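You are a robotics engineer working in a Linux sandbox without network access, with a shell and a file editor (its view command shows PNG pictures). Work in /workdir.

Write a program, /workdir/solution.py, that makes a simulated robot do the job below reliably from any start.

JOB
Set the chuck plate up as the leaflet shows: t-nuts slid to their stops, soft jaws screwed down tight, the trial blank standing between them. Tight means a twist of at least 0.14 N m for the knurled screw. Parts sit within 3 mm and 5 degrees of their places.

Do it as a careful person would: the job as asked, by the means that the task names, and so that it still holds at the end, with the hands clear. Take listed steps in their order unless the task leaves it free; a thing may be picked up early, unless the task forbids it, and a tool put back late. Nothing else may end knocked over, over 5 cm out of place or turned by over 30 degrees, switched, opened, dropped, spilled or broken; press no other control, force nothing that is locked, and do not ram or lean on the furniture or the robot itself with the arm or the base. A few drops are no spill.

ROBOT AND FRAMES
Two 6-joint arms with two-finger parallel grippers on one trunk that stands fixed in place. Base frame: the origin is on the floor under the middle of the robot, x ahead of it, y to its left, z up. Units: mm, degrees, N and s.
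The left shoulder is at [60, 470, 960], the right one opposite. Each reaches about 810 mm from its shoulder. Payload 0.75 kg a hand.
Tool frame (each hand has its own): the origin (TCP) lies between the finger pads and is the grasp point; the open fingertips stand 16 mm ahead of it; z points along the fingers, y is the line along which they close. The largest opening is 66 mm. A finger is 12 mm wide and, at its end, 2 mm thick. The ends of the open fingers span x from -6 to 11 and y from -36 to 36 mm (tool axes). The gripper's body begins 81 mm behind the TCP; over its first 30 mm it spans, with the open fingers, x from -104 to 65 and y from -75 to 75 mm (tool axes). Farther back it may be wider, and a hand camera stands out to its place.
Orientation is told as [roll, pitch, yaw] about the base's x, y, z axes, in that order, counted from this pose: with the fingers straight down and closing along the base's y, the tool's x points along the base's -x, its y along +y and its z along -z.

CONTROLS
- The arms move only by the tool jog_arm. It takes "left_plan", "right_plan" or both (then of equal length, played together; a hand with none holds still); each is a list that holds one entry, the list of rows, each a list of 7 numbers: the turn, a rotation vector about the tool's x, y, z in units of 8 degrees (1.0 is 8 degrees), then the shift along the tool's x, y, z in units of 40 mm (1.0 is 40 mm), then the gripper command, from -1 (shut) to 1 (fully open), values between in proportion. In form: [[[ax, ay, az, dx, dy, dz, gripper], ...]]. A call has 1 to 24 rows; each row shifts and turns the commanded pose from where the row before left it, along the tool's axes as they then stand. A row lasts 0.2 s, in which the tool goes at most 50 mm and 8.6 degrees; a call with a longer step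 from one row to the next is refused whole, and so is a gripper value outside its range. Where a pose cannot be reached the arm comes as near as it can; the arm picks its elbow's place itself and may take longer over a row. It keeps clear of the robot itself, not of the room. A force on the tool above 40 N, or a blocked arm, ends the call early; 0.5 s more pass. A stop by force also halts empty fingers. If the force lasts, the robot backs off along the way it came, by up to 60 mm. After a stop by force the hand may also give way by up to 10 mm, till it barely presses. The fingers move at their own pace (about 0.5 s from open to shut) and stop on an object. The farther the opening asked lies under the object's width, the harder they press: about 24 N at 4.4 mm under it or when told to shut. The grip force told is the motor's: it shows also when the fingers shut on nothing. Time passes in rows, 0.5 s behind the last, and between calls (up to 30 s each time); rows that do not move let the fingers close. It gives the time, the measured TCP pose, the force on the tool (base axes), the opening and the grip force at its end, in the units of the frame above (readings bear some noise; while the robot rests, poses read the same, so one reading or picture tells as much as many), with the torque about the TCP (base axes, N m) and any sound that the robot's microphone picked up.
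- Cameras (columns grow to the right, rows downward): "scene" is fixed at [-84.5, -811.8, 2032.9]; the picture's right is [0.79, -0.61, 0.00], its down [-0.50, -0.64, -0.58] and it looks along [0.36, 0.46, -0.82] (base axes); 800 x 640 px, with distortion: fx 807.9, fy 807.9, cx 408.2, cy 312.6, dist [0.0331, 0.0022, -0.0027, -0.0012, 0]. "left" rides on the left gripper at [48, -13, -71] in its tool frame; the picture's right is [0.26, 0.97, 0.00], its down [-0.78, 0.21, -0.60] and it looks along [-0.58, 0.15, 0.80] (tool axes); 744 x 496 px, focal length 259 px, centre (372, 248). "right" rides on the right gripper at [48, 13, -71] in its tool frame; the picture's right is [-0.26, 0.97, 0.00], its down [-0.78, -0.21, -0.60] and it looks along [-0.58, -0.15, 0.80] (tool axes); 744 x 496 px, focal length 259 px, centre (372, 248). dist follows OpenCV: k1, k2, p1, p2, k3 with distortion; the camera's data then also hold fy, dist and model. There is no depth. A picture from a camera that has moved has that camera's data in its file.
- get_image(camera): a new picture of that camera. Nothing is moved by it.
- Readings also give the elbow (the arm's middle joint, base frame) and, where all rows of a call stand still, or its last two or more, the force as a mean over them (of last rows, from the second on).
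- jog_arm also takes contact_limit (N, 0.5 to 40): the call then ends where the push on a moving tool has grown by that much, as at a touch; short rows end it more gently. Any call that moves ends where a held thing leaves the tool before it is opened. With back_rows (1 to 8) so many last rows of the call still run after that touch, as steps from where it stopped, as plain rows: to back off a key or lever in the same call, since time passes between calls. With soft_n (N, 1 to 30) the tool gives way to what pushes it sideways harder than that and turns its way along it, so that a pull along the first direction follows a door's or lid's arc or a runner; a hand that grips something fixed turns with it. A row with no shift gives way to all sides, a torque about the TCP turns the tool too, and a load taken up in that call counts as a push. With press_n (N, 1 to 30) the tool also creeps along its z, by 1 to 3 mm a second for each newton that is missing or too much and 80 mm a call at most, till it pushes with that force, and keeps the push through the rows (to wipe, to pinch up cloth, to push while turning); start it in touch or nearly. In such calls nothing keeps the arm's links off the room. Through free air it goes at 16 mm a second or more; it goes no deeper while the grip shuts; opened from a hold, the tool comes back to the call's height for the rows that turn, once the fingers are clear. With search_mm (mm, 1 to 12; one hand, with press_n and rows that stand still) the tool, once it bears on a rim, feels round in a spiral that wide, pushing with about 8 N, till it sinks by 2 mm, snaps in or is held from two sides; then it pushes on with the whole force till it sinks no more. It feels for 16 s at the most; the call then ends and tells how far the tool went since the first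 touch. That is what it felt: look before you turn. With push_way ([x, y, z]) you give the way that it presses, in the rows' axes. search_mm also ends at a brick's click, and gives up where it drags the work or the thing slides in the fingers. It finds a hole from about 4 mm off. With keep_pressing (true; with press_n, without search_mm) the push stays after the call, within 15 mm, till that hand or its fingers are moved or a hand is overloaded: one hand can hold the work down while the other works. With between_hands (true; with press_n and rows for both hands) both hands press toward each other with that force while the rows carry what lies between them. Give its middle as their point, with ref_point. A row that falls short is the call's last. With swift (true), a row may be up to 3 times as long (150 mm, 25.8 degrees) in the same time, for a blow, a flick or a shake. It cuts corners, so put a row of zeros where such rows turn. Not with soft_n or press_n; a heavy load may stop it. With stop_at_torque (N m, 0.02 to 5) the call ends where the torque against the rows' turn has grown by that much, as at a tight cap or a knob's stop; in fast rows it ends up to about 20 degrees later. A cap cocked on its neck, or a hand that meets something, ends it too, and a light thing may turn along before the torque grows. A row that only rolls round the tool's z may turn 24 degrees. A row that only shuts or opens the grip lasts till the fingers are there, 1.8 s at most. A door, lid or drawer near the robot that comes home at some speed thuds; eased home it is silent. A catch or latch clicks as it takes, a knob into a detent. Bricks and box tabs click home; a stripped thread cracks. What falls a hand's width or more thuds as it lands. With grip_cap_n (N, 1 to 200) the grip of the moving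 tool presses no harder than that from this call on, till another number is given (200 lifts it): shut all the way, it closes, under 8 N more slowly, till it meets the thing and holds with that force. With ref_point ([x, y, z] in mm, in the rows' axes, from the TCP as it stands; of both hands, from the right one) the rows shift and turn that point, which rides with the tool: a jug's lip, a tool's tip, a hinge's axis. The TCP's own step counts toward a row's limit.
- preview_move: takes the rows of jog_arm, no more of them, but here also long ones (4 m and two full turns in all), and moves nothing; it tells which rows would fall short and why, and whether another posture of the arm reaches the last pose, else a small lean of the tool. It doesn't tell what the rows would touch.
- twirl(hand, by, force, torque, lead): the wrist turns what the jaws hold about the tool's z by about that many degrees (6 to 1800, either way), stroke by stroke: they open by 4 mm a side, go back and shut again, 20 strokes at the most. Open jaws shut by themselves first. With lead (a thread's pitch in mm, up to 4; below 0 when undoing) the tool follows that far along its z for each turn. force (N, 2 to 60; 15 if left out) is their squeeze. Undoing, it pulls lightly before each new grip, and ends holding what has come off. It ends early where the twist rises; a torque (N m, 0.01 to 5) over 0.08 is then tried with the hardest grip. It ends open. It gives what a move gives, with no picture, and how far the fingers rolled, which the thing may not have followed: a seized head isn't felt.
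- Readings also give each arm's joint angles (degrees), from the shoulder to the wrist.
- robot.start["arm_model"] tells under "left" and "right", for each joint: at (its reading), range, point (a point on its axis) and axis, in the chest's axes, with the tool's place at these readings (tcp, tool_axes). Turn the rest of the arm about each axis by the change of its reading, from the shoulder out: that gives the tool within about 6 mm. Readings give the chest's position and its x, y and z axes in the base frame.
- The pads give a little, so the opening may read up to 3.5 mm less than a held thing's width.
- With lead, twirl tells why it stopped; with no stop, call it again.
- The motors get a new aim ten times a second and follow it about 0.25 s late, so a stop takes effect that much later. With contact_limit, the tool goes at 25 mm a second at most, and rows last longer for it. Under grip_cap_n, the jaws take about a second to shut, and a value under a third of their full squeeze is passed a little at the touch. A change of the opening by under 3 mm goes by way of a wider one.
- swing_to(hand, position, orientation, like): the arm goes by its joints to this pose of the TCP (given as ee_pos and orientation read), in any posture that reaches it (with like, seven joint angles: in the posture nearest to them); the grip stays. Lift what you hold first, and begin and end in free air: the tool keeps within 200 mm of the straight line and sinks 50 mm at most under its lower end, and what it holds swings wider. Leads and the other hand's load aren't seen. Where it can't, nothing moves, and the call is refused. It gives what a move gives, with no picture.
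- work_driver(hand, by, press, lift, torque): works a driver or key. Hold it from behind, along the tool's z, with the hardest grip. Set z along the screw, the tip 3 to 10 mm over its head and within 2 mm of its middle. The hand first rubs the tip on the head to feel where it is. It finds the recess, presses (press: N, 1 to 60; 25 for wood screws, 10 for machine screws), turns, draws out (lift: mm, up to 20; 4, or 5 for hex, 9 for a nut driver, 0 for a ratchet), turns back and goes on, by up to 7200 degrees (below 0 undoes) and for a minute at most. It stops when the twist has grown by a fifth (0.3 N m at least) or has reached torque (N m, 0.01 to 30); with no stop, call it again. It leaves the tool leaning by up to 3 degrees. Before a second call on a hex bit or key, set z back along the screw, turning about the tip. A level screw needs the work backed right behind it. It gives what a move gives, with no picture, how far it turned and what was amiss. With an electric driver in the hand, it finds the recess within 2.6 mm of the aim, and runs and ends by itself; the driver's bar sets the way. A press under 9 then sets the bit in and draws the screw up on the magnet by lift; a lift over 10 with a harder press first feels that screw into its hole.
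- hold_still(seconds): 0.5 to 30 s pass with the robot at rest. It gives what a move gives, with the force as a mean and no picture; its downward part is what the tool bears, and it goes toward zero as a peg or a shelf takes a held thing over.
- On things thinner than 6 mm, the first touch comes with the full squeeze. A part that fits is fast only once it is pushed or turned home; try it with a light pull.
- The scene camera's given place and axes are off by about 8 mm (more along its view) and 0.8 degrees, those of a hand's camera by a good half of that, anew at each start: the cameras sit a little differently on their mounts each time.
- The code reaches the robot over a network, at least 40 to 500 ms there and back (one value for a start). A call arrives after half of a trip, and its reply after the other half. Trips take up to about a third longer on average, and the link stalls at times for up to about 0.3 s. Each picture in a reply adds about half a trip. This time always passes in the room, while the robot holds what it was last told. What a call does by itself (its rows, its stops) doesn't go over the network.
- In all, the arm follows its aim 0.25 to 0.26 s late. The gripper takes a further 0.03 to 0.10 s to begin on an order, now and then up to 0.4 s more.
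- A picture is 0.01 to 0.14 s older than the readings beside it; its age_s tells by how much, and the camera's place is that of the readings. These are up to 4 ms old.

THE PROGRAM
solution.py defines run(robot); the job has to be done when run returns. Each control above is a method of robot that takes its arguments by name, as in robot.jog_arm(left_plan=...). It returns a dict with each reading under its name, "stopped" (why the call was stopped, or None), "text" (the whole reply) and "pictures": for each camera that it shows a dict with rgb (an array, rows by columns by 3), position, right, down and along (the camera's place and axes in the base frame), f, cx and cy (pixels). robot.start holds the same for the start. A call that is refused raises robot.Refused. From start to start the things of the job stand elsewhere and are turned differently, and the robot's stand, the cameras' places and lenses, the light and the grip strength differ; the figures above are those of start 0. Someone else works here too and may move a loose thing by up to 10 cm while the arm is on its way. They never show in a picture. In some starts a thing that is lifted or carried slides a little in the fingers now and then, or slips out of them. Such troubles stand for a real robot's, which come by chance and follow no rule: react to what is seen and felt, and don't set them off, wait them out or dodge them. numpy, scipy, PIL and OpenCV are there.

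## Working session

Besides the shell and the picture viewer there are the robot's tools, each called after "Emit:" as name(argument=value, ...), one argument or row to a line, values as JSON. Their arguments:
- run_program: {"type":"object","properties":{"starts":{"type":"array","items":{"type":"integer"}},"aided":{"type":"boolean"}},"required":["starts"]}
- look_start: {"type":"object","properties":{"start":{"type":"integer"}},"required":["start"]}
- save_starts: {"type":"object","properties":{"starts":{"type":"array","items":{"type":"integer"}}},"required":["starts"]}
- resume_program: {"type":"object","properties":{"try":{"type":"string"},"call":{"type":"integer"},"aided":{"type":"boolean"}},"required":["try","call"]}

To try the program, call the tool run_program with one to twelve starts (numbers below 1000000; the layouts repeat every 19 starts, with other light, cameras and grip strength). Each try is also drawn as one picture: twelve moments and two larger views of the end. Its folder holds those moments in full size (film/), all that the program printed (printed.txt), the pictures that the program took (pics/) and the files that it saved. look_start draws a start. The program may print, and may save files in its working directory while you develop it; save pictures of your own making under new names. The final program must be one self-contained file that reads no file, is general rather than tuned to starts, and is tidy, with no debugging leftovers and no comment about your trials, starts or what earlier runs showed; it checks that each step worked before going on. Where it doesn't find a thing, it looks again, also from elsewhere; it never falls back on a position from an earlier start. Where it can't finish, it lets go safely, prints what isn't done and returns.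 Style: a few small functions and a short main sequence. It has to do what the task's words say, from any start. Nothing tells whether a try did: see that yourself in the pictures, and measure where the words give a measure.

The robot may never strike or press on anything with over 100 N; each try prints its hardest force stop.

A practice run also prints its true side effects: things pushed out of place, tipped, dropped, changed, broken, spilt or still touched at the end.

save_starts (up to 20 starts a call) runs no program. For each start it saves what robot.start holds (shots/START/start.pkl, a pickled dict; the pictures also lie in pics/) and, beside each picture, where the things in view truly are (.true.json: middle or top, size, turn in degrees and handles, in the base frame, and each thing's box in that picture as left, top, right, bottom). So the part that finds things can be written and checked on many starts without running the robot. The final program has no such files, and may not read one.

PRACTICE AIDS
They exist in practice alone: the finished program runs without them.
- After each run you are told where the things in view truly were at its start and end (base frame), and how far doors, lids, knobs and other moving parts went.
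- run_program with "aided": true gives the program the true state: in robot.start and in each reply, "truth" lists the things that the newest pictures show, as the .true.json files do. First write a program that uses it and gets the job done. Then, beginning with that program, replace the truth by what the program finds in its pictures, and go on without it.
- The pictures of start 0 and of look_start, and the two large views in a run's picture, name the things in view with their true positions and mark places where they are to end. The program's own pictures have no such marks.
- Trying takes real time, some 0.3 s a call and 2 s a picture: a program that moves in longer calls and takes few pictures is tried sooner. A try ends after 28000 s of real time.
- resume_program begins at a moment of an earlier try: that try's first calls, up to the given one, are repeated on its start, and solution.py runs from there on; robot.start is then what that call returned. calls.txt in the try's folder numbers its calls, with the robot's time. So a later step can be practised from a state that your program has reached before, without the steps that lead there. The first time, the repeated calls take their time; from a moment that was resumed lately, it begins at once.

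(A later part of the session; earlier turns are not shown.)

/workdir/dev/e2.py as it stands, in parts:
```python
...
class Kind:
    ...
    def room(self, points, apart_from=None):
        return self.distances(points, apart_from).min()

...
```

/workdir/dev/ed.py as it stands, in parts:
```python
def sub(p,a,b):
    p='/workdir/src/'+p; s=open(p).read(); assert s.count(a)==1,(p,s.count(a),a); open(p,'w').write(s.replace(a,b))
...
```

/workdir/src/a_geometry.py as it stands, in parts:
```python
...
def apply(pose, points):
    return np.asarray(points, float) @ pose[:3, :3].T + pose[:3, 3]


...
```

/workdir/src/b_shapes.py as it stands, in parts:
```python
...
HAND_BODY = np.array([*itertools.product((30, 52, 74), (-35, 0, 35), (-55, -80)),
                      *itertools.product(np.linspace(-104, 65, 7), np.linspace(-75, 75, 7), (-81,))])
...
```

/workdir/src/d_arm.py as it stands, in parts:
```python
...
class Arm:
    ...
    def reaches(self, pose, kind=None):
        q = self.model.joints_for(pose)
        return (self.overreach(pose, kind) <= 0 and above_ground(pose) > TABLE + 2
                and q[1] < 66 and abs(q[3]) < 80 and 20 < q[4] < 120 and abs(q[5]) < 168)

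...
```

```bash
cd /workdir; cat src/g_handling.py src/g_search.py
```

```text
# ---------------------------------------------------------------- handling loose parts

def hand_points(opening):
    """Points on the fingers, the camera and the gripper's body, in the tool frame."""
    return np.vstack([finger_shape(opening).edges[::4, 0], HAND_BODY])


def way_round(bench, start, end, radius):
    """Points from start to end, round the plate where a straight line would cross it."""
    line, middle = np.linspace(start, end, int(np.linalg.norm(end - start) / 20) + 2), bench.plate.pose[:2, 3]
    a, b = (start - middle) @ (1, 1j), (end - middle) @ (1, 1j)
    if min(abs(a), abs(b)) < PLATE_RADIUS - 50 or np.linalg.norm(line - middle, axis=1).min() > min(abs(a), abs(b), radius) - 5:
        return line
    angles = np.angle(a) + np.linspace(0, 1, len(line) + 4) * np.angle(b / a)
    arc = np.linspace(max(abs(a), radius), max(abs(b), radius), len(angles))[:, None] * np.c_[np.cos(angles), np.sin(angles)]
    return np.vstack([np.linspace(start, middle + arc[0], int(max(radius - abs(a), 0) / 20) + 1, endpoint=False), middle + arc,
                      np.linspace(end, middle + arc[-1], int(max(radius - abs(b), 0) / 20) + 1, endpoint=False)[::-1]])


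def carry(bench, arm, goal):
    """Take the held part to a pose of the tool, low over the mat and no higher than the things on the way demand."""
    arm.resync()
    start, end, kind = arm.q, arm.model.joints_for(goal), arm.thing.kind
    points = np.vstack([hand_points(arm.gap), apply(arm.hold, kind.shape.edges[::3, 0])])
    way, poses = [arm.pose[:2, 3], goal[:2, 3]], []
    way = way_round(bench, *way, PLATE_RADIUS + kind.radius + 20) if apart(arm.pose, goal) > 150 else np.linspace(*way, 6)
    for share, place in zip(np.linspace(0, 1, len(way)), way):
        pose = arm.model.hand(start + share * (end - start))
        pose[:2, 3] = place
        pose[2, 3] += TABLE + 14 - arm.lowest(pose)
        pose = drawn_in(arm, pose)
        while bench.room(apply(pose, points)) < 11:
            pose = drawn_in(arm, shift(z=5) @ pose)
        poses.append(pose)
    heights = maximum_filter1d([pose[2, 3] for pose in poses], 5)
    heights[-1] = max(heights[-1], goal[2, 3])
    poses = [drawn_in(arm, shift(z=height - pose[2, 3]) @ pose) for height, pose in zip(heights, poses)]
    if poses[0][2, 3] > arm.pose[2, 3] + 4:
        arm.move(poses[0], step=14)
    arm.move(*poses[1:], step=26)
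    if poses[-1][2, 3] > goal[2, 3] + 2:
        arm.move(goal, step=14)


def go(bench, arm, goal):
    park(bench.other(arm))
    if arm.thing:
        carry(bench, arm, goal)
    else:
        way = np.linspace(arm.pose[:2, 3], goal[:2, 3], 30)
        tops = [thing.top() for thing in bench.things()
                if np.linalg.norm(way - thing.pose[:2, 3], axis=1).min() < thing.kind.radius + 120]
        arm.travel(goal, max(tops + [RAIL]) + 14)


def grips(thing):
    """Ways to hold a part as it lies, the most upright first: the lean and the tool's pose."""
    floor, frames = apply(thing.pose, thing.kind.shape.corners)[:, 2].min(), []
    for rest in thing.rests():
        across = thing.pose[:3, :3] @ rest.pose[1, :3]
        frame = flat(*apply(thing.pose, rest.point), bearing(across) - 90) @ turn(x=np.degrees(np.arcsin(across[2])))
        frames += [frame, frame @ turn(z=180)]
    for lean in sorted(range(-40, 57, 8), key=abs):
        sin, cos = np.sin(np.radians(abs(lean))), np.cos(np.radians(lean))
        depth = min(rest.depth, (frame[2, 3] - floor - 3 - 5 * sin) / cos)
        tool = turn(y=-lean) @ shift(z=-depth) @ DOWN @ inverse(TIPS)
        yield from ((lean, frame @ tool) for frame in frames)


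def opening_for(width):
    return min(width + 16, 66)


def best_grip(bench, arm, thing, suits):
    """The merit and the tool's pose in the part's frame for the best grip that suits what comes next."""
    kind, best = thing.kind, (-np.inf, None)
    points, upright = hand_points(opening_for(thing.rests()[0].width)), thing.pose[2, 2] > 0.9
    for lean, pose in grips(thing):
        merit = (-upright * abs(lean) * (2 + kind.weight) / 24 - (lean < 0)
                 - abs(wrap(bearing(pose[:2, 1]) - 90 - heading_to(arm, pose))) / 120)
        if merit > best[0] and arm.reaches(pose, kind) and arm.reaches(shift(z=30) @ pose, kind):
            room = min(bench.room(apply(shift(z=lift) @ pose, points), thing) for lift in (0, 15))
            merit += min(room - 7, 0)
            if merit > best[0] and room > 0 and suits(inverse(thing.pose) @ pose):
                best = merit, inverse(thing.pose) @ pose
    return best


def find_again(bench, arm, thing):
    """Measure a loose part in a new picture, wherever it may have been put; gives how far it was off."""
    view, kind = arm.view(), thing.kind
    others = [each for each in bench.loose if each is not thing]
    found = [pose for pose, score in find_parts(arm.camera, view, kind, thing.pose, 135, kind.hidden)
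             if score > 0.66 and apart(pose, bench.plate.pose) > PLATE_RADIUS
             and all(apart(pose, each.pose) > min(20, apart(pose, thing.pose)) for each in others)]
    if not found:
        return None
    before, pose = thing.pose, min(found, key=lambda each: apart(each, thing.pose))
    yaw = yaw_of(before) + (wrap(yaw_of(pose) - yaw_of(before), kind.period) if kind.period else 0)
    thing.pose = flat(*pose[:2, 3], kind.base, yaw)
    track_part(arm, view, thing, thing.pose, kind.hidden)
    _say('found',kind.name,thing.pose[:3,3],'%.1f'%yaw_of(thing.pose),'off %.1f %.1f'%(apart(before, thing.pose),wrap(yaw_of(thing.pose) - yaw_of(before))))
    return apart(before, thing.pose) + abs(wrap(yaw_of(thing.pose) - yaw_of(before))) / 3


def close_in(bench, arm, thing, suits):
    """Bring the open hand over a loose part, measuring it anew; gives the grip to take, if there is one."""
    close = not thing.stands()
    if close and not examine(bench, arm, thing):
        return lose(bench, thing)
    for _ in range(6):
        grip = best_grip(bench, arm, thing, suits)[1]
        if grip is None:
            break
        hover = shift(z=thing.top() + 10 - (thing.pose @ grip @ TIPS)[2, 3]) @ thing.pose @ grip
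        go(bench, arm, drawn_in(arm, hover if close else shift(z=45) @ hover))
        off = find_again(bench, arm, thing) if thing.stands() else 0
        if off is None and not close:
            return lose(bench, thing)
        if close and off is not None and off < 4:
            return grip
        close = off is not None and off < 25
    return None


def lose(bench, thing):
    bench.loose.remove(thing)
    bench.lost.append(thing)


def pick(bench, arm, thing, suits):
    """Grip a loose part in a way that suits; tells whether that worked."""
    arm.grip(66)
    grip = close_in(bench, arm, thing, suits)
    if grip is None:
        return False
    rest = thing.rests()[0]
    arm.grip(opening_for(rest.width))
    arm.settle(shift(z=thing.top() + 4 - (thing.pose @ grip @ TIPS)[2, 3]) @ thing.pose @ grip, 1.2)
    arm.settle(thing.pose @ grip)
    _say('at grip',untwist(inverse(thing.pose @ grip)@arm.pose))
    arm.grip(0)
    _say('gap',arm.gap,rest.width)
    if abs(arm.gap - rest.width) > 4:
        release(arm, rest.width)
        return False
    hold = shift(y=-apply(inverse(arm.pose) @ thing.pose, rest.point)[1]) @ inverse(arm.pose) @ thing.pose
    if thing.stands():
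        track_part(arm, arm.view(), thing, arm.pose @ hold, thing.kind.hidden)
        hold = inverse(arm.pose) @ thing.pose
    arm.thing, arm.hold, arm.width = thing, hold, arm.gap
    bench.loose.remove(thing)
    return True


def release(arm, width):
    """Stop pressing, let go of something that wide and draw the fingers up clear of it."""
    pose = arm.pose
    arm.move(pose)
    arm.thing = None
    arm.grip(opening_for(width))
    arm.move(shift(z=14) @ pose, drawn_in(arm, shift(z=32) @ pose), step=10)


def free_spots(bench, radius, arms, keep_out=()):
    """Places on the mat with room for a part, the handiest for the given arms first."""
    spots, edges = bench.cells()[::3, ::3].reshape(-1, 2), bench.table().equations
    room = -(spots @ edges[:, :2].T + edges[:, 2]).max(1)
    for thing in [*bench.things(), *mouths(bench.plate.pose), *keep_out]:
        room = np.minimum(room, np.linalg.norm(spots - thing.pose[:2, 3], axis=1) - thing.kind.radius)
    away = np.max([np.linalg.norm(spots - arm.shoulder[:2, 3], axis=1) for arm in arms], axis=0)
    cost = (away - 530).clip(0) + 3 * (radius + 30 - room).clip(0) + np.linalg.norm(spots - arms[0].pose[:2, 3], axis=1) / 10
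    order = np.argsort(cost)
    return spots[order][room[order] > radius + 6][:60]


def landing(kind, grip):
    """The best rest in which a part held so can be laid on the mat, and its pose as it is let go.

    Where the hand would touch the mat the part is let go tilted, and drops onto its face by itself.
    """
    options = [(9, 0, 0, kind.rests[-1]._replace(steps=9), None)]
    for index, rest in enumerate(kind.spun_rests):
        tool = rest.pose @ grip
        if abs(tool[2, 1]) > 0.14 or tool[2, 2] > -0.3:
            continue
        for tilt in range(0, 25, 4):
            pose = kind.laid(tool @ turn(y=-tilt * np.sign(tool[2, 0])) @ inverse(grip)) if tilt else rest.pose
            if above_ground(pose @ grip) > 2.5 and (pose @ grip)[2, 2] < -0.55:
                options.append((rest.steps, tilt, index, rest, pose))
                break
    return min(options)[3:]


def leads_to(kind, steps):
    """The test for grips with which a part can be laid down at most so many regrips from standing."""
    return lambda grip: landing(kind, grip)[0].steps <= steps


def choose_spot(bench, arm, suits, keep_out):
    """Poses for the held part, as it is let go and as it comes to lie, from which the left hand can take it on."""
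    kind, grip = arm.thing.kind, inverse(arm.hold)
    rest, let_go = landing(kind, grip)
    if let_go is None:
        rest, let_go = Thing(kind, arm.pose @ arm.hold).rests()[0], kind.laid(arm.pose @ arm.hold)
    onward = leads_to(kind, rest.steps - 1) if rest.steps else suits
    points, unturned = hand_points(opening_for(arm.width)), bearing(arm.pose[:2, 1]) - bearing((let_go @ grip)[:2, 1])
    for x, y in free_spots(bench, kind.radius + 10 * rest.steps, (arm, bench.left), keep_out):
        for yaw in sorted(range(-180, 180, 20), key=abs):
            spot = flat(x, y, TABLE, unturned + yaw)
            tool = spot @ let_go @ grip
            if (arm.reaches(tool) and arm.reaches(shift(z=30) @ tool) and bench.room(apply(tool, points)) > 8
                    and best_grip(bench, bench.left, Thing(kind, spot @ rest.pose), onward)[0] > -4.5):
                return spot @ let_go, spot @ rest.pose
    raise Trouble(f"there is no place to put the {kind.name}")


def put_down(bench, arm, suits, keep_out=()):
    """Lay the held part on a free place of the mat, upright if the grip allows it."""
    thing = arm.thing
    for _ in range(4):
        pose, thing.pose = choose_spot(bench, arm, suits, keep_out)
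        go(bench, arm, drawn_in(arm, shift(z=30) @ pose @ inverse(arm.hold)))
        seen, bare = bench.mat_in(arm.view(), arm.camera)
        taken = seen & ~bare & bench.within(thing.middle(), thing.kind.radius + 5)
        _say('spot',thing.pose[:3,3],thing.pose[2,:3],pose[2,:3],taken.sum())
        if taken.sum() < 25:
            break
        bench.blocks.append(Thing(BLOCK, shift(*thing.middle()[:2, 3], TABLE)))
    tool = pose @ inverse(arm.hold)
    arm.move(shift(z=8) @ tool, step=16)
    arm.move(shift(z=-4) @ tool, step=3)
    _say('down',(arm.pose@arm.hold)[:3,3]-pose[:3,3])
    release(arm, arm.width)
    bench.loose.append(thing)


def relay(bench, thing, suits, keep_out=()):
    """Move a loose part to where the left hand can take it as needed; a fallen one is turned up on the way."""
    steps = thing.rests()[0].steps
    for test in leads_to(thing.kind, max(steps - 1, 0)), leads_to(thing.kind, 2):
        left, right = (best_grip(bench, arm, thing, test)[0] for arm in (bench.left, bench.right))
        if max(left, right) > -np.inf:
            arm = bench.left if left + 1 > right else bench.right
            if pick(bench, arm, thing, test):
                put_down(bench, arm, suits, keep_out)
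            return
    lose(bench, thing)


def fetch(bench, kind, suits):
    """Get a part of a kind into the left hand, a fallen one before the others."""
    arm = bench.left
    for _ in range(10):
        find_lost(bench)
        things = [thing for thing in bench.loose if thing.kind is kind]
        things = [thing for thing in things if not thing.stands() or in_front([thing], bench.plate.pose)] or things
        if not things:
            search_table(bench, kind)
            continue
        merits = [-np.inf if thing.rests()[0].steps else best_grip(bench, arm, thing, suits)[0] for thing in things]
        if max(merits) < -6:
            relay(bench, min(things, key=lambda thing: apart(thing.pose, arm.shoulder)), suits)
        elif pick(bench, arm, things[np.argmax(merits)], suits):
            return
    raise Trouble(f"no {kind.name} could be taken up")


# ---------------------------------------------------------------- searching for fallen parts

def snapshot(bench, arm, view, q):
    """A view that knows what may hide a fallen part, and its camera's pose."""
    camera = arm.camera_at(q)
    view.screens = [(thing.kind.shape, inverse(camera) @ thing.pose) for thing in (bench.plate, *bench.fitted.values())]
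    return view, camera


def lying_places(bench, view, camera, around, radius):
    """Points near a pose, on the mat or on other things, where the picture shows more than bare mat."""
    ticks, edges = np.arange(-radius, radius, 3.0), bench.table().equations
    grid = np.dstack(np.meshgrid(ticks, ticks)).reshape(-1, 2) + around[:2, 3]
    grid = grid[(grid @ edges[:, :2].T + edges[:, 2]).max(1) < 0]
    places, mat = [], view.mat()
    for height in TABLE, FACE, RAIL, RAIL + JAW.height:
        points = layer(grid, height)
        if height > TABLE:
            points = points[bench.distances(points - (0, 0, 3)) < 8]
        cols, rows = view.pixels(apply(inverse(camera), points + (0, 0, 9))).astype(int).T
        pixels = rows.clip(0, mat.shape[0] - 1), cols.clip(0, mat.shape[1] - 1)
        points = points[view.clear[pixels] > mat[pixels]]
        places.append(points[bench.distances(points + (0, 0, 9)) > 3])
    return np.vstack(places)


def sunken_poses(bench, kind):
    """Poses in which a part sits in a hole or a slot."""
    if kind is NUT:
        return [bench.slot(number, radius) for number in range(3) for radius in np.arange(SEAT, MOUTH, 5)]
    seats = [seat(bench, kind, number) for number in range(3) if (kind, number) not in bench.fitted]
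    if kind is SCREW:
        return seats + [shift(z=THREAD) @ pose for pose in seats] + [shift(z=4.5) @ block.pose for block in bench.blocks]
    return seats


def rough_poses(bench, view, camera, kind, around, radius):
    """Poses near a given one in which the part's outline lies best on the picture's edges."""
    places, maps, eye = lying_places(bench, view, camera, around, radius), view.edge_maps(), inverse(camera)
    tiles, found = np.unique((places - around[:3, 3] + 30) // (60, 60, 10), axis=0, return_inverse=True)[1].ravel(), []
    for tile, rest in itertools.product(np.unique(tiles), kind.rests):
        points = places[tiles == tile]
        middle = points.mean(0)
        for yaw in range(0, max(kind.period, 1) if abs(rest.pose[2, 2]) > 0.9 else 360, 10):
            pose = turn(z=yaw) @ rest.pose
            scores = view.outline_scores(maps, kind.shape, eye @ shift(*middle) @ pose, (points - middle) @ eye[:3, :3].T)
            found.append((scores.max(), shift(*points[scores.argmax()]) @ pose))
    found.sort(key=lambda each: -each[0])
    return [pose for _, pose in found[:40]] + [pose for pose in sunken_poses(bench, kind) if apart(pose, around) < radius]


def refine(shots, kind, pose):
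    """The pose that best fits all the pictures, and the mean share of the outline that fits."""
    middle = Thing(kind, pose).middle()
    on_mat = apply(pose, kind.shape.corners)[:, 2].min() < TABLE + 2
    state, spread = np.zeros(6), np.diag((4, 4, 1.5, 3, 3, 8) if on_mat else (4, 4, 5, 10, 10, 8)) ** 2.0

    def placed(x):
        return middle @ twist(x) @ inverse(middle) @ pose
    for view, camera in shots:
        state, spread, score = fit_shape(view, kind.shape, lambda x: inverse(camera) @ placed(x), state, spread,
                                         reaches=(7, 5, 3, 2, 2))
        if score < 0.5:
            return pose, 0.0
    pose = placed(state)
    return pose, np.mean([fit_pose(view, kind.shape, inverse(camera) @ pose, (0.7, 0.7, 0.7, 0.3, 0.3, 0.3),
                                   reaches=(2,))[1] for view, camera in shots])


def likely_poses(bench, shots, kind, around, radius):
    """Scores and poses, the best first, of a part that lies near a pose and is not yet entered."""
    found = [refine(shots, kind, pose) for pose in rough_poses(bench, *shots[0], kind, around, radius)]
    others = [thing.middle() for thing in bench.things() if thing.kind is kind]
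    found = [(score, pose) for pose, score in found
             if score > 0.55 and all(apart(Thing(kind, pose).middle(), other) > 15 for other in others)]
    return sorted(found, key=lambda each: -each[0])


def look_down(bench, arm, place, turn_by, back, height):
    """A snapshot from that far behind a place, with the fingertips at that height or over what stands near."""
    height = max([height] + [thing.top() + 15 for thing in bench.things() if apart(thing.pose, place) < 140])
    pose = flat(*place[:2, 3], 0, heading_to(arm, place) + turn_by) @ tool_pose(-back, 0, height, 0)
    go(bench, arm, drawn_in(arm, pose))
    return snapshot(bench, arm, arm.view(), arm.q)


def examine(bench, arm, thing):
    """Find out from two sides how a loose part lies; tells whether it is there."""
    middle = thing.middle()
    shots = [look_down(bench, arm, middle, side, 10, thing.top() + 40) for side in (-45, 45)]
    bench.loose.remove(thing)
    found = likely_poses(bench, shots, thing.kind, middle, 27)
    bench.loose.append(thing)
    _say('EXAMINE',thing.kind.name,[('%.2f'%s,Thing(thing.kind,p).middle()[:3,3].round(),p[2,:3].round(1)) for s,p in found[:1]+[f for f in found if f[1][2,:3]@found[0][1][2,:3]<.8][:1]],[(t['centre'],t['tilt']) for t in _R.truth if t['name'].endswith(thing.kind.name) and np.hypot(*(t['centre'][:2]-middle[:2,3]))<50])
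    if not found or found[0][0] < 0.7:
        return False
    thing.pose = found[0][1]
    if thing.stands():
        thing.pose = flat(*thing.pose[:2, 3], thing.kind.base, yaw_of(thing.pose))
    return True


def hunt(bench, arm, kind, shot, around, radius):
    """Examine the places where a snapshot seems to show a fallen part; tells whether one did."""
    tried = []
    for score, pose in likely_poses(bench, [shot], kind, around, radius):
        thing = Thing(kind, pose)
        if score > 0.68 and len(tried) < 2 and all(apart(thing.middle(), each) > 25 for each in tried):
            _say('HUNT %.2f'%score,thing.middle()[:3,3],pose[2,:3])
            tried.append(thing.middle())
            bench.loose.append(thing)
            if examine(bench, arm, thing):
                return True
            bench.loose.remove(thing)
    return False


def find_lost(bench):
    """Look for the parts that are not where they were thought to be, round where they were last."""
    while bench.lost:
        thing = bench.lost.pop()
        arm = bench.left if apart(thing.pose, bench.left.shoulder) < apart(thing.pose, bench.right.shoulder) + 200 else bench.right
        arm.grip(66)
        for back in 30, 120, -60:
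            if hunt(bench, arm, thing.kind, look_down(bench, arm, thing.pose, 0, back, 880), thing.pose, 180):
                break


def search_table(bench, kind):
    """Survey half of the table again, for a part of a kind that stands or lies anywhere."""
    arm = min(bench.left, bench.right, key=lambda each: each.surveys)
    for view, q in survey(bench, arm):
        if not any(thing.kind is kind for thing in bench.loose):
            shot = snapshot(bench, arm, view, q)
            hunt(bench, arm, kind, shot, shot[1] @ shift(0, -30, 260), 240)
```

```bash
cd /workdir; cat src/h_plate.py src/i_fitting.py
```

```text
# ---------------------------------------------------------------- bringing the plate within reach

RAIL_GRIP = 80, 15      # where the fingers take a rail, in the frame of its slot
GYRATION = 92.0         # how far from its middle the plate's friction acts


def plate_lookouts(bench, arm, pose):
    """Poses near the given one from which the camera sees the plate's rings, the best first."""
    rings, options = apply(bench.plate.pose, RINGS), []
    blockers = [(finger_shape(arm.gap), np.eye(4))] + ([(arm.thing.kind.shape, arm.hold)] if arm.thing else [])
    tops = [thing.top() for thing in bench.fitted.values()]
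    pose = shift(z=max(max(tops + [RAIL]) + 12 - arm.lowest(pose), 0)) @ pose
    for offset in itertools.product(range(-160, 161, 40), range(-160, 161, 40), (0, 30)):
        there = shift(*offset) @ pose
        if arm.overreach(there) > 0:
            continue
        camera = there @ arm.model.mount()
        local = apply(inverse(camera), rings)
        sharp = (abs(local[:, :2]) < local[:, 2:] * (1.35, 0.9)).all(1) & (np.linalg.norm(local, axis=1) < 230)
        sharp &= unit(camera[:3, 3] - rings)[:, 2] > 0.55
        for shape, at in ([(shape, there @ at) for shape, at in blockers]
                          + [(thing.kind.shape, thing.pose) for thing in bench.fitted.values()]):
            sharp &= ~shape.hides(apply(inverse(at), rings), (inverse(at) @ camera)[:3, 3])
        over_work = arm.thing is not None and apart(there, bench.plate.pose) < PLATE_RADIUS + 10
        options.append((sharp.sum() - np.linalg.norm(offset) / 45 - over_work, there))
    options.sort(key=lambda each: -each[0])
    return [there for _, there in options]


def measure_plate(bench, arm, pose, limit=15):
    """Measure the plate from near a pose of the tool, and the fitted parts with it."""
    tried = []
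    for there in plate_lookouts(bench, arm, pose):
        if len(tried) < 5 and all(np.linalg.norm(there - each) > 45 for each in tried):
            tried.append(there)
            go(bench, arm, there)
            view, before = arm.view(), bench.plate.pose
            for thing in bench.fitted.values():
                view.cover(thing.kind.shape, inverse(arm.camera) @ thing.pose)
            if track_plate(arm, view, bench.plate, limit * len(tried)):
                for thing in bench.fitted.values():
                    thing.pose = bench.plate.pose @ inverse(before) @ thing.pose
                _say('plate',untwist(inverse(before)@bench.plate.pose)[[0,1,5]],'tries',len(tried),'from',(there-pose)[:3,3],bench.plate.pose[:2,3],'%.1f'%yaw_of(bench.plate.pose),[(t['centre'][:2],t['yaw']) for t in _R.truth if 'plate' in t['name']])
                return
    raise Trouble("the plate could not be measured")


def dragged(plate, point, step):
    """The plate's pose after a point on it has been dragged by a short step."""
    lever = (point - plate[:3, 3]) * LEVEL
    angle = np.degrees(np.cross(lever, step)[2] / (GYRATION ** 2 + lever @ lever))
    return shift(*point + step * LEVEL) @ turn(z=angle) @ shift(*-point) @ plate


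def pull_on(arm, plate, grip, aside):
    """The direction of a pull that is this angle off the line to the shoulder, and the plate's pose 5 mm on."""
    point = (plate @ grip @ TIPS)[:3, 3]
    way = apply(turn(z=aside), unit((arm.shoulder[:3, 3] - point) * LEVEL))
    lever = (point - plate[:3, 3]) * LEVEL
    return way, dragged(plate, point, 5 * (way + np.cross(np.cross(lever, way), lever) / GYRATION ** 2))


def rail_grip(arm, plate, number):
    """The tool's pose in the plate's frame on a slot's nearer rail, leaning only as far as reach demands."""
    slot = plate @ turn(z=120 * number)
    side = np.sign((inverse(slot) @ arm.shoulder)[1, 3])
    spot = slot @ shift(RAIL_GRIP[0], side * RAIL_GRIP[1])
    away = heading_to(arm, spot)
    lean = np.degrees(np.arcsin(np.clip((apart(spot, arm.shoulder) + 6 - REACH) / 215, 0, 1)))
    pose = flat(*spot[:2, 3], FACE + 3 + 0.22 * lean, away) @ turn(y=-lean) @ turn(z=wrap(yaw_of(spot) - away, 180))
    return inverse(plate) @ pose @ DOWN @ inverse(TIPS), lean


def farthest_seat(arm, plate):
    return max((plate @ turn(z=120 * number) @ shift(SEAT) for number in range(3)), key=lambda seat: apart(seat, arm.shoulder))


def in_the_way(things, plate):
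    """The things too close to the plate at a pose."""
    return {thing for thing in things if apart(thing.pose, plate) < PLATE_RADIUS + 9 + thing.kind.radius}


def in_front(things, plate):
    """The things too close to the mouths of its slots."""
    return {thing for thing in things for mouth in mouths(plate)
            if apart(thing.pose, mouth.pose) < mouth.kind.radius + thing.kind.radius}


def pulls_from(bench, plate):
    """The pulls on a rail that the plate allows at a pose: cost, slot, angle aside and the poses on the way."""
    edges = bench.table().equations
    for number, aside in itertools.product(range(3), (0, -17, 17)):
        grip, lean = rail_grip(bench.left, plate, number)
        poses = [plate]
        while lean < 30 and len(poses) < 24:
            way, after = pull_on(bench.left, poses[-1], grip, aside)
            inside = -(edges[:, :2] @ after[:2, 3] + edges[:, 2]).max()
            if abs(way @ (after @ turn(z=120 * number))[:3, 0]) > 0.64 or inside < 70 or in_the_way(bench.blocks, after):
                break
            poses = poses + [after]
            if len(poses) % 2 == 0:
                yield 1 + len(poses) / 30 + abs(aside) / 30 + (lean / 22) ** 3 + max(100 - inside, 0) / 30, number, aside, poses


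def plan_pulls(bench):
    """The easiest row of pulls that brings the plate within reach, and the loose parts to be cleared for it."""
    arm = bench.left
    screws = [thing for thing in bench.loose if thing.kind is SCREW]
    movable = [thing for thing in bench.loose if thing.kind is not SCREW]
    seat = farthest_seat(arm, bench.plate.pose)
    limit = apart(seat, arm.shoulder) - arm.overreach(tool_pose(*seat[:2, 3], 855, heading_to(arm, seat)))

    def excess(plate):
        return apart(farthest_seat(arm, plate), arm.shoulder) - limit

    plans, finished = [(0.0, [], bench.plate.pose, set())], []
    for _ in range(6):
        longer = []
        for cost, pulls, plate, cleared in plans:
            if excess(plate) < (-9 if pulls else -2) and not in_front(screws, plate):
                cleared = cleared | in_front(movable, plate)
                finished.append((cost + len(cleared), pulls, cleared))
                continue
            for more, number, aside, poses in pulls_from(bench, plate):
                swept = set().union(*(in_the_way(movable, pose) for pose in poses[1::2]))
                longer.append((cost + more, pulls + [(number, aside, poses)], poses[-1], cleared | swept))
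        plans = sorted(longer, key=lambda plan: plan[0] + len(plan[3]) + max(excess(plan[2]) + 9, 0) / 25)[:25]
    if not finished:
        raise Trouble("there is no way to bring the plate within reach")
    return min(finished, key=lambda plan: plan[0])[1:]


def pull_plate(bench, number, aside, distance):
    """Take a rail and draw the plate along, with no more force than it needs."""
    arm, plate = bench.left, bench.plate
    measure_plate(bench, arm, shift(z=40) @ plate.pose @ rail_grip(arm, plate.pose, number)[0])
    grip, start, force = rail_grip(arm, plate.pose, number)[0], plate.pose, 16.0
    arm.grip(27)
    go(bench, arm, drawn_in(arm, shift(z=30) @ start @ grip))
    arm.settle(shift(z=19) @ start @ grip, 1.2)
    arm.settle(start @ grip, 1.5)
    arm.grip(0)
    _say('rail gap',arm.gap,untwist(inverse(start@grip)@arm.pose),'lean',rail_grip(arm, plate.pose, number)[1])
    arm.watched, crept = None, 0.0
    while 9 < arm.gap < 25 and apart(plate.pose, start) < distance - 2 and force < 30 and crept < 4.5:
        way, after = pull_on(arm, plate.pose, grip, aside)
        arm.move(after @ grip, step=6, force=force * way + (0, 0, -4 - 1.5 * max(crept, 0)))
        crept = (arm.pose - start @ grip)[2, 3]
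        before, point = plate.pose, (plate.pose @ grip @ TIPS)[:3, 3]
        plate.pose = dragged(before, point, (arm.pose @ TIPS)[:3, 3] - point)
        force += np.clip(4 - apart(plate.pose, before), -2, 3)
        _say('pull %.1f next F %.0f gap %.1f z %.1f'%(apart(plate.pose,start),force,arm.gap,(arm.pose@TIPS)[2,3]),arm.force,untwist(inverse(plate.pose@grip)@arm.pose)[3:])
    release(arm, 11)
    arm.grip(66)


def bring_plate_near(bench):
    """Slide the plate until the left hand stands upright over all three screws, clearing its way first."""
    arm = bench.left
    for _ in range(16):
        find_lost(bench)
        pulls, cleared = plan_pulls(bench)
        _say('PLAN',[(n,a,p[-1][:2,3].round()) for n,a,p in pulls],[(t.kind.name,t.pose[:2,3].round()) for t in cleared])
        if cleared:
            nearest = min(cleared, key=lambda thing: apart(thing.pose, bench.plate.pose))
            way = [Thing(PLATE, pose) for _, _, poses in pulls for pose in poses]
            relay(bench, nearest, lambda grip: True, way + (mouths(way[-1].pose) if way else []))
        elif pulls:
            number, aside, poses = pulls[0]
            pull_plate(bench, number, aside, apart(poses[0], poses[-1]))
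            measure_plate(bench, arm, tool_pose(*bench.plate.pose[:2, 3], 830, heading_to(arm, bench.plate.pose), 10), 35)
        else:
            return
    raise Trouble("the plate could not be brought within reach")


# ---------------------------------------------------------------- fitting the parts

def seat(bench, kind, number):
    """Where a part belongs."""
    if kind is BLANK:
        return bench.slot(0, 0, RAIL)
    return bench.slot(number, SEAT, {NUT: FACE, JAW: RAIL, SCREW: RAIL + JAW.height - 29}[kind])


def entry(bench, kind, number):
    """Where a part is lined up before it goes to its seat."""
    if kind is NUT:
        return bench.slot(number, MOUTH, FACE + 4)
    return shift(z={JAW: 16, SCREW: 33, BLANK: 38}[kind]) @ seat(bench, kind, number)


def best_turn(bench, kind, number, grip):
    """The handiest of the turns about its own axis with which a part held so can go to its seat."""
    arm, options = bench.left, []
    for angle in range(0, 360, kind.period or 15):
        poses = [place(bench, kind, number) @ turn(z=angle) @ grip for place in (entry, seat)]
        if all(arm.reaches(pose, kind) for pose in poses):
            cost = abs(arm.model.joints_for(poses[0])[5]) + 4 * max(arm.overreach(poses[0]) + 30, 0)
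            options.append((cost, angle))
    return turn(z=min(options)[1]) if options else None


def feed(arm, start, way, length, guided=0, press=(0, 0, 0)):
    """Feed the held part from a pose along a direction, in short steps until it is guided.

    Where it catches it is moved round in circles; a screw, which would tilt, is lifted and set on anew.
    """
    def tool(distance, aside=0):
        return shift(*(way * distance + aside)) @ start @ inverse(arm.hold)

    def progress():
        return (arm.pose @ arm.hold - start)[:3, 3] @ way

    across, catches, force = np.linalg.svd(way[None])[2][1:], 0, 0.0
    while catches < 4:
        before = progress()
        target = min(before + (3.5 if before < guided else 8), length + 2)
        arm.move(tool(target), step=3, force=force * way + press)
        _say('feed %.1f of %.1f (%.1f) F %.1f'%(progress(),target,length,force),(arm.pose@arm.hold-start)[:3,3]-way*progress(),arm.force)
        if progress() > length - 2.5:
            return True
        if progress() > before + 1.2:
            continue
        if force < (1 if way[2] else 6):
            force += 2.0
            continue
        catches, force, target = catches + 1, 0.0 if way[2] else 2.0, progress()
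        if arm.thing.kind is SCREW and target < guided:
            arm.settle(tool(target - 2.5), 0.6)
        else:
            ring = circle(0.8 + catches, 10) @ across
            arm.move(*[tool(target + 2.5, aside) for aside in ring], tool(target + 2.5), step=4, force=force * way)
    return False


def line_up(bench, kind, number):
    """Bring the held part to where it enters; gives that pose of the part."""
    arm = bench.left
    spin = best_turn(bench, kind, number, inverse(arm.hold))
    if spin is None:
        raise Trouble(f"the {kind.name} is held so that it cannot reach its place")
    measure_plate(bench, arm, entry(bench, kind, number) @ spin @ inverse(arm.hold))
    start = entry(bench, kind, number) @ spin
    go(bench, arm, drawn_in(arm, shift(z=10) @ start @ inverse(arm.hold)))
    view = arm.view()
    if kind is SCREW:
        jaw = bench.fitted[JAW, number]
        pose, score = fit_pose(view, JAW.shape, inverse(arm.camera) @ jaw.pose, (2, 1, 0.3, 0.2, 0.2, 1))
        _say('jaw',untwist(inverse(jaw.pose)@arm.camera@pose),score)
        if score > 0.6:
            start[:2, 3] = (arm.camera @ pose)[:2, 3]
    arm.settle(start @ inverse(arm.hold))
    _say('lined up',(arm.pose@arm.hold-start)[:3,3])
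    return start


def nudge_inward(bench, number):
    """Push what the left hand grips along its slot until the nut is at its stop."""
    arm, inward = bench.left, -bench.slot(number)[:3, 0]
    for _ in range(4):
        before = arm.pose
        arm.move(shift(*2 * inward) @ before, step=1, force=6 * inward)
        _say('nudge',(arm.pose - before)[:3, 3] @ inward,arm.force)
        if (arm.pose - before)[:3, 3] @ inward < 1.5:
            break


def slide_home(bench, number):
    arm, inward = bench.left, -bench.slot(number)[:3, 0]
    inside = arm.pose @ arm.hold
    return feed(arm, inside, inward, (bench.slot(number) - inside)[:3, 3] @ inward)


def slide_nut(bench, number, start):
    """Set the nut on the plate's face and slide it into its slot; if it sticks, draw it out again."""
    arm, inward = bench.left, -bench.slot(number)[:3, 0]
    start = shift(*2 * inward + (0, 0, -4)) @ start
    arm.move(shift(z=-2) @ start @ inverse(arm.hold), step=2)
    if feed(arm, shift(z=-1.5) @ start, inward, 16, 7) and slide_home(bench, number):
        return True
    inside = arm.pose @ arm.hold
    if not feed(arm, inside, -inward, (inside - start)[:3, 3] @ inward + 5):
        raise Trouble("the t-nut is stuck in its slot")
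    return False


def lower(bench, kind, number, start):
    depth = (start - seat(bench, kind, number))[2, 3] - (THREAD if kind is SCREW else 0)
    return feed(bench.left, start, np.array([0, 0, -1.0]), depth, 9)


def in_slot(bench, thing, pose):
    """Whether the part, at that pose, is a nut with its flange under the rails."""
    places = [(inverse(bench.slot(number, 0)) @ pose)[:3, 3] for number in range(3)]
    return thing.kind is NUT and pose[2, 2] > 0.97 and any(0 < x < MOUTH - 3 and abs(y) < 5 and z < 5 for x, y, z in places)


def insert(bench, kind, number):
    """Bring the held part to its seat."""
    arm = bench.left
    if in_slot(bench, arm.thing, arm.pose @ arm.hold) and slide_home(bench, number):
        return
    for _ in range(2):
        if in_slot(bench, arm.thing, arm.pose @ arm.hold):
            break
        start = line_up(bench, kind, number)
        if slide_nut(bench, number, start) if kind is NUT else lower(bench, kind, number, start):
            return
        _say('NOT IN')
        arm.move(start @ inverse(arm.hold), step=6)
    raise Trouble(f"the {kind.name} does not go in")


def is_seated(bench, kind, number, pose):
    """Whether a part at that pose is in its seat; a screw may still have to be turned in."""
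    off = inverse(seat(bench, kind, number)) @ pose
    return (np.hypot(*off[:2, 3]) < 3 and -3 < off[2, 3] < 3 + THREAD * (kind is SCREW) and off[2, 2] > 0.99
            and (not kind.period or abs(wrap(yaw_of(off), kind.period)) < 4))


def fit(bench, kind, number):
    """Take a part of a kind and leave it in its seat."""
    def suits(grip):
        return best_turn(bench, kind, number, grip) is not None

    arm = bench.left
    find_lost(bench)
    for thing in bench.loose:
        if thing.kind is kind and is_seated(bench, kind, number, thing.pose):
            bench.loose.remove(thing)
            bench.fitted[kind, number] = thing
            return
    started = [thing for thing in bench.loose if in_slot(bench, thing, thing.pose)]
    if not started:
        fetch(bench, kind, suits)
    elif not pick(bench, arm, started[0], suits):
        raise Trouble("the t-nut cannot be gripped in its slot")
    insert(bench, kind, number)
    if kind in (NUT, JAW):
        nudge_inward(bench, number)
    _say('FIT',kind.name,number)
    arm.thing.pose = shift(z=THREAD * (kind is SCREW)) @ seat(bench, kind, number)
    bench.fitted[kind, number] = arm.thing
    release(arm, arm.width)


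def confirm(bench, kind, number):
    """See that a fitted part is in its seat, from up to three sides; if not, count it as lost."""
    arm, thing = bench.left, bench.fitted[kind, number]
    for side in 0, -45, 45:
        if side or apart(arm.pose, thing.pose) > 30:
            view, camera = look_down(bench, arm, thing.pose, side, 0, thing.top() + 25)
        else:
            view, camera = snapshot(bench, arm, arm.view(), arm.q)
        seen, score = fit_pose(view, kind.shape, inverse(camera) @ thing.pose, (2, 2, 1.5, 1, 1, 2), reaches=(7, 4, 3, 2, 2))
        _say('INSPECT',kind.name,untwist(inverse(thing.pose) @ camera @ seen),'%.2f'%score)
        if score > 0.55 and is_seated(bench, kind, number, camera @ seen):
            if kind is SCREW:
                thing.pose[:2, 3] = (camera @ seen)[:2, 3]
            return
    bench.lost.append(bench.fitted.pop((kind, number)))
    raise Trouble(f"the {kind.name} is not in its seat")


# ---------------------------------------------------------------- tightening

def grip_head(bench, number, roll, press=0):
    """Grip a fitted screw's head anew with the wrist at a given roll, the fingertips pressing on the jaw if asked."""
    arm, screw = bench.left, bench.fitted[SCREW, number].pose

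    def over_jaw(height):
        return flat(*screw[:2, 3], RAIL + JAW.height + height + TIPS[2, 3], yaw_of(arm.pose @ DOWN)) @ DOWN @ shift(-1.2)
    arm.grip(30)
    arm.resync()
    arm.move(over_jaw(13.5), step=8)
    arm.roll(roll - arm.q[5])
    arm.settle(over_jaw(5), 1.2)
    if press:
        arm.move(over_jaw(-1.5), step=2, force=(0, 0, -press))
    arm.grip(0)
    if abs(arm.gap - HEAD[0]) > 3.5:
        raise Trouble("the fingers missed the screw's head")


def run_in(bench, number):
    """One stroke on a screw; tells whether it met resistance."""
    arm = bench.left
    grip_head(bench, number, -155)
    arm.move(shift(z=-1) @ arm.pose)
    try:
        arm.roll(310, 13.5, stop_at_torque=0.1)
    except Stopped:
        return True
    finally:
        _say('stroke q5 %.0f'%arm.q[5],arm.torque,arm.gap,(arm.pose@TIPS-bench.fitted[SCREW,number].pose)[:3,3]-(0,0,29),arm.reply['stopped'])
    return False


def wring(arm, peaks):
    """Turn a screw slowly until the pads have slipped on its knurls that often; gives the twist that it has borne."""
    start, torques = arm.pose, []
    while len(torques) < 20 and apart(arm.pose, start) < 3 and sum(torque > TIGHT for torque in torques) < peaks:
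        arm.roll(6, 3.1)
        torques.append(arm.torque)
    _R.get_image(camera='left')
    _say('wring',torques,(arm.pose-start)[:3,3],'%.1f'%((arm.pose@TIPS)[2,3]-816),arm.force,[(t['centre'],t['yaw']) for t in _R.truth if 'knurled' in t['name'] and np.hypot(*(t['centre'][:2]-start[:2,3]))<30])
    return np.mean(sorted(torques)[-3:]) - WRIST_FRICTION


def tighten(bench, number):
    """Screw a jaw down, with its nut at the stop."""
    arm = bench.left
    for _ in range(10):
        if not run_in(bench, number):
            continue
        grip_head(bench, number, 0)
        arm.roll(-60, 12)
        nudge_inward(bench, number)
        arm.move(arm.pose)
        bench.fitted[SCREW, number].pose[:2, 3] = seat(bench, SCREW, number)[:2, 3]
        if wring(arm, 2) < TIGHT / 2:
            continue
        twists = []
        for _ in range(2):
            grip_head(bench, number, -70, press=4)
            twists.append(wring(arm, 7))
        if max(twists) >= TIGHT:
            release(arm, 14)
            bench.fitted[SCREW, number].pose = seat(bench, SCREW, number)
            return
    raise Trouble("the screw does not become tight")


# ---------------------------------------------------------------- the job

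def take_stock(bench):
    """Find the plate and the parts; where some are missing, look again from other places."""
    if bench.plate is None:
        survey(bench, bench.left)
    for arm in bench.right, bench.left, bench.right:
        if len(bench.loose) < len(PARTS) or not arm.surveys:
            survey(bench, arm)
    for t in bench.things(): _say(t.kind.name,t.pose[:3,3],'%.0f'%yaw_of(t.pose))


def place(bench, kind, number):
    """Have a part in its seat, with the one that it sits on."""
    if (kind, number) not in bench.fitted:
        if kind in (JAW, SCREW):
            place(bench, NUT if kind is JAW else JAW, number)
        fit(bench, kind, number)
    confirm(bench, kind, number)


def set_part(bench, kind, number):
    place(bench, kind, number)
    if kind is SCREW:
        tighten(bench, number)


def recover(bench):
    """After a mishap: empty and lift both hands, and note what they have lost or left in a slot."""
    for arm in bench.left, bench.right:
        thing = arm.thing
        if thing and (arm.has_lost() or in_slot(bench, thing, arm.pose @ arm.hold)):
            thing.pose, arm.thing = arm.pose @ arm.hold, None
            _say('DROPPED',thing.kind.name,thing.pose[:3,3])
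            bench.lost.append(thing)
        if arm.thing:
            put_down(bench, arm, lambda grip: True)
        elif arm.lowest(arm.pose) < 845:
            release(arm, arm.gap)


def withdraw(bench):
    """Leave the work with empty hands."""
    recover(bench)
    park(bench.left)
    park(bench.right)


def persist(bench, step, *arguments):
    """Do a step, starting it again after each mishap."""
    for attempt in range(12):
        try:
            if attempt:
                recover(bench)
            return step(bench, *arguments)
        except Trouble as trouble:
            _say('TROUBLE',trouble)
            last = trouble
    raise last


PARTS = [(kind, number) for kind in (NUT, JAW, SCREW) for number in range(3)] + [(BLANK, 0)]


def run(robot):
    bench, to_do = Bench(robot), list(PARTS)
    try:
        persist(bench, take_stock)
        persist(bench, bring_plate_near)
        while to_do:
            persist(bench, set_part, *to_do[0])
            to_do.pop(0)
    except Trouble as trouble:
        print(f"Gave up: {trouble}. Not done:", ", ".join(f"{kind.name} {number + 1}" for kind, number in to_do))
    try:
        persist(bench, withdraw)
    except Trouble as trouble:
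        print(f"The hands are not clear: {trouble}.")
```

```bash
cd /workdir/dev; cat t1.py drop.py dbg.py mk.sh ed.py n.sh lib.py; ls; ls ..
```

```text
from lib import *
class R:
    def __init__(s,run): s.start=pickle.load(open(f'/workdir/runs/{run}/log.pkl','rb'))[0]
b=Bench(R('019_start16')); b.plate=Thing(PLATE,flat(430,103,FACE,15)); b.mat=b.cells()[...,0]>220
for kind in NUT,JAW,SCREW,BLANK:
    suits=lambda g: best_turn(b,kind,0,g) is not None
    for rest in kind.rests:
        out=[]
        for yaw in (0,90,180,270):
            th=Thing(kind,flat(400,350,TABLE,yaw)@rest.pose); t0=time.time()
            m,g=best_grip(b,b.left,th,leads_to(kind,rest.steps-1) if rest.steps else suits)
            if g is None: out.append('none'); continue
            r,p=landing(kind,g); lean=np.degrees(np.arccos(-(th.pose@g)[2,2]))
            s='m%.1f lean%.0f->%d tilt%.0f'%(m,lean,r.steps,np.degrees(np.arccos(min(1,p[2,:3]@r.pose[2,:3]))))
            b.left.thing,b.left.hold,b.left.width=th,inverse(g),rest.width; b.left.q=b.left.model.joints_for(th.pose@g)
            try: a,c=choose_spot(b,b.left,suits,()); s+=' %s'%c[:2,3].round()
            except Trouble as e: s+=' NOSPOT'
            b.left.thing=None; out.append(s+' %.1fs'%(time.time()-t0))
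        print(kind.name,rest.pose[2,:3].round(1),out)

# ======== practice: the hand lets a part go at a random moment ========
import random as _rnd
_send=Arm.send; _DROP={'left':{}, 'n':0}
def _drop_send(self, aims, **o):
    if not hasattr(_send,'rng'): _send.rng=_rnd.Random(int(sum(_R.start['right_ee_pos'])*10)+_SEED)
    rng=_send.rng; t=self.thing
    if t is not None and self.opening==0 and getattr(t,'drops',0)<_MAXDROP and t.kind.name in _KINDS and _B.plate is not None:
        p=self.pose@self.hold; low=apply(p,t.kind.shape.corners)[:,2].min()
        over=apart(p,_B.plate.pose)<150
        if low>TABLE+8 and rng.random()<(_P_OVER if over else _P_MAT):
            k=rng.randint(0,len(aims)); t.drops=getattr(t,'drops',0)+1
            if k: _send(self,aims[:k],**o)
            p=self.pose@self.hold
            _say('LETGO',t.kind.name,p[:3,3],'r %.0f'%apart(p,_B.plate.pose))
            self.opening=min(self.gap+6,66); self.thing=None
            _send(self,[self.aim@turn(rng.uniform(-4,4),rng.uniform(-4,4))]*2); self.opening=0
            _send(self,[self.aim]*3); self.thing=t
            raise Stopped('let go')
    return _send(self,aims,**o)
Arm.send=_drop_send
_init=Bench.__init__
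def _binit(s,r):
    global _B
    _B=s; _init(s,r)
Bench.__init__=_binit
_SEED,_MAXDROP,_P_OVER,_P_MAT,_KINDS=0,1,.3,.05,('t-nut','soft jaw','screw','blank')


# ======== development wrapper ========
import pickle as _pk, traceback as _tb, time as _time
_LOG=[]; _TRUTH={}
class _Rec:
    def __init__(s,r): s.r=r; s.start=r.start; s.Refused=r.Refused; s.n=0; s.t=0; s.npic=0; s.truth=r.start.get('truth',[]); s.last=r.start
    def __getattr__(s,k):
        f=getattr(s.r,k)
        def call(**kw):
            rep=f(**kw); s.n+=1; s.t=rep.get('time',s.t)
            d=dict(rep)
            if d.get('pictures'):
                s.npic+=1
                d['pictures']={c:{**p,'rgb':cv2.imencode('.png',p['rgb'])[1].tobytes()} for c,p in d['pictures'].items()}
                s.truth=rep.get('truth',[])
            else: s.last=rep
            _LOG.append((k,kw,d)); return rep
        return call
def _say(*a):
    _OUT.append('[%d %.0fs] '%(_R.n,_R.t)+' '.join(str(x) for x in a))
_OUT=[]
_run=run
def run(robot):
    global _R
    np.set_printoptions(suppress=True,linewidth=200,precision=2)
    _R=_Rec(robot)
    try: _run(_R)
    except Exception: _OUT.append(_tb.format_exc()); print(_tb.format_exc()[-600:])
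    _pk.dump((dict(robot.start),_LOG),open('log.pkl','wb')); open('notes.txt','w').write('\n'.join(_OUT)+'\n')
#!/bin/bash
cd /workdir; cat src/*.py "$@" dev/dbg.py > solution.py; python3 -m py_compile solution.py
def sub(p,a,b):
    p='/workdir/src/'+p; s=open(p).read(); assert s.count(a)==1,(p,s.count(a),a); open(p,'w').write(s.replace(a,b))
def between(p,a,b,new):
    p='/workdir/src/'+p; s=open(p).read(); i=s.index(a); j=s.index(b,i+1) if b else len(s); open(p,'w').write(s[:i]+new+s[j:])
#!/bin/bash
# notes of a run, filtered: n.sh RUN [egrep -v pattern] [from-call]
awk -v from=${3:-0} '{n=substr($1,2)+0; if ($0 ~ /^\[/ && n>=from) print}' /workdir/runs/$1/notes.txt | egrep -v "${2:-xxxx}" | cut -c1-${W:-170} | sed 's/  */ /g'
import pickle,sys,glob,time,json
sys.path.insert(0,'/workdir/dev'); from mont import mont; from crop import crop
for f in sorted(glob.glob('/workdir/src/*.py')): exec(compile(open(f).read(),f,'exec'))
np.set_printoptions(suppress=True,linewidth=200,precision=2)
def draw(rgb,view,items,box=None,k=3,gamma=.6):
    if box is None:
        uv=np.vstack([view.pixels(apply(T,s.corners)) for s,T in items]); c=(uv.min(0)+uv.max(0))/2; r=max(45,(uv.max(0)-uv.min(0)).max()/2+8)
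        box=[int(max(0,c[0]-r)),int(max(0,c[1]-r)),int(min(744,c[0]+r)),int(min(496,c[1]+r))]; k=400/(2*r)
    im=np.ascontiguousarray(crop(rgb[...,::-1],*box,k,gamma,0))
    for s,T in items:
        P=s.outline(inverse(T)[:3,3])[0]; X=apply(T,P); ok=view.shows(X)
        for p,o in zip(view.pixels(X),ok): cv2.circle(im,tuple(((p-box[:2]+.5)*k).astype(int).tolist()),1,(0,0,255) if o else (255,128,0),-1)
    return im
def _say(*a): print(*a)
an.py
base0.py
calls.py
cams3.pkl
crop.py
dbg.py
drop.py
e1.py
e2.py
e3.py
e4.py
e5.py
e6.py
ed.py
f1.py
f2.py
fr.py
fr2.py
fr3.py
fr4.py
g1.py
g2.py
g3.py
jt.py
k1.py
k2.py
kin.py
kobs.pkl
lib.py
m1.py
mk.sh
mont.py
n.sh
pl.py
pobs.pkl
reach.py
sat.py
show.py
st.py
stub.py
t.py
t1.py
t2.py
t3.py
t4.py
t5.py
top.py
v1.py
__pycache__
dev
pics
runs
shots
solution.py
src
src_v23
start0
v
```

```bash
cd /workdir/dev; python3 - <<'E'
from ed import *
sub('g_handling.py',"(-upright * abs(lean) * (2 + kind.weight) / 24 - (lean < 0)","(-abs(lean) * upright * (2 + kind.weight) / 24 - (lean < 0)")
E
time python3 t1.py
```

```text
t-nut [0. 0. 1.] ['m-0.2 lean0->0 tilt0 [400. 344.] 0.2s', 'm-0.6 lean0->0 tilt0 [400. 344.] 0.3s', 'm-0.2 lean0->0 tilt0 [400. 344.] 0.3s', 'm-0.6 lean0->0 tilt0 [400. 344.] 0.3s']
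t-nut [-1.  0.  0.] ['m-1.2 lean40->0 tilt0 [424. 344.] 0.3s', 'm-0.6 lean24->0 tilt20 [400. 356.] 0.2s', 'none', 'm-0.9 lean24->0 tilt20 [400. 344.] 0.3s']
t-nut [-0.   1.  -0.2] ['m-1.2 lean40->0 tilt16 [412. 344.] 0.3s', 'm-0.6 lean40->0 tilt20 [400. 356.] 0.4s', 'none', 'm-0.9 lean40->0 tilt20 [400. 344.] 0.5s']
t-nut [-0.  0. -1.] ['m-1.2 lean40->1 tilt0 [402. 347.] 0.8s', 'm-0.6 lean16->1 tilt20 [391. 346.] 0.8s', 'm-1.2 lean40->1 tilt0 [402. 347.] 0.8s', 'm-0.6 lean16->1 tilt20 [391. 346.] 0.7s']
soft jaw [0. 0. 1.] ['m-0.2 lean0->0 tilt0 [405. 344.] 0.3s', 'm-0.6 lean0->0 tilt0 [400. 349.] 0.3s', 'm-0.2 lean0->0 tilt0 [395. 356.] 0.3s', 'm-0.6 lean0->0 tilt0 [400. 339.] 0.3s']
soft jaw [-1.  0.  0.] ['m-1.2 lean40->0 tilt0 [414. 360.] 0.5s', 'm-0.6 lean24->0 tilt20 [400. 361.] 0.4s', 'none', 'm-0.9 lean24->0 tilt20 [400. 339.] 0.3s']
soft jaw [-0.  0. -1.] ['m-1.2 lean40->1 tilt0 [399. 345.] 0.4s', 'm-0.6 lean24->1 tilt16 [400. 340.] 0.3s', 'none', 'm-0.9 lean24->1 tilt16 [400. 360.] 0.3s']
soft jaw [0. 1. 0.] ['none', 'm-0.9 lean24->1 tilt16 [384. 356.] 0.3s', 'm-1.2 lean40->1 tilt0 [396. 353.] 0.7s', 'm-0.6 lean24->1 tilt16 [408. 358.] 0.4s']
soft jaw [ 0. -1.  0.] ['none', 'm-0.9 lean24->1 tilt16 [408. 342.] 0.8s', 'm-1.2 lean40->1 tilt0 [401. 357.] 0.4s', 'm-0.6 lean24->1 tilt16 [392. 330.] 0.4s']
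screw [0. 0. 1.] ['m-0.0 lean0->0 tilt0 [400. 344.] 1.3s', 'm-0.0 lean0->0 tilt0 [400. 344.] 3.9s', 'm-0.0 lean0->0 tilt0 [400. 344.] 2.1s', 'm-0.0 lean0->0 tilt0 [400. 344.] 3.1s']
screw [-1.   0.   0.1] ['m-1.2 lean40->0 tilt0 [424. 356.] 2.5s', 'm-0.6 lean16->0 tilt0 [400. 348.] 2.2s', 'm-2.3 lean8->0 tilt0 [396. 356.] 3.9s', 'm-0.9 lean16->0 tilt0 [400. 352.] 2.7s']
screw [-0.  0. -1.] ['m-0.4 lean32->0 tilt24 [418. 354.] 3.6s', 'm-0.4 lean32->0 tilt24 [418. 354.] 3.7s', 'm-0.4 lean32->0 tilt24 [418. 354.] 3.8s', 'm-0.4 lean32->0 tilt24 [418. 354.] 3.1s']
blank [0. 0. 1.] ['m-0.0 lean0->0 tilt0 [400. 344.] 1.3s', 'm-0.0 lean0->0 tilt0 [400. 344.] 3.7s', 'm-0.0 lean0->0 tilt0 [400. 344.] 1.7s', 'm-0.0 lean0->0 tilt0 [400. 344.] 2.9s']
blank [-1.  0.  0.] ['m-1.2 lean40->0 tilt0 [412. 356.] 1.6s', 'm-0.6 lean24->0 tilt12 [400. 356.] 1.9s', 'none', 'm-0.9 lean24->0 tilt12 [400. 344.] 1.5s']
real	1m5.738s
user	0m58.177s
sys	0m0.281s
```

```bash
cd /workdir/dev; python3 - <<'E'
from ed import *
sub('i_fitting.py',"""        if all(arm.reaches(pose, kind) for pose in poses):
""","""        if all(arm.reaches(pose, kind) and bench.room(apply(pose, HAND_BODY)) > 8 for pose in poses):
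""")
E
./mk.sh
```

```text
(no output)
```

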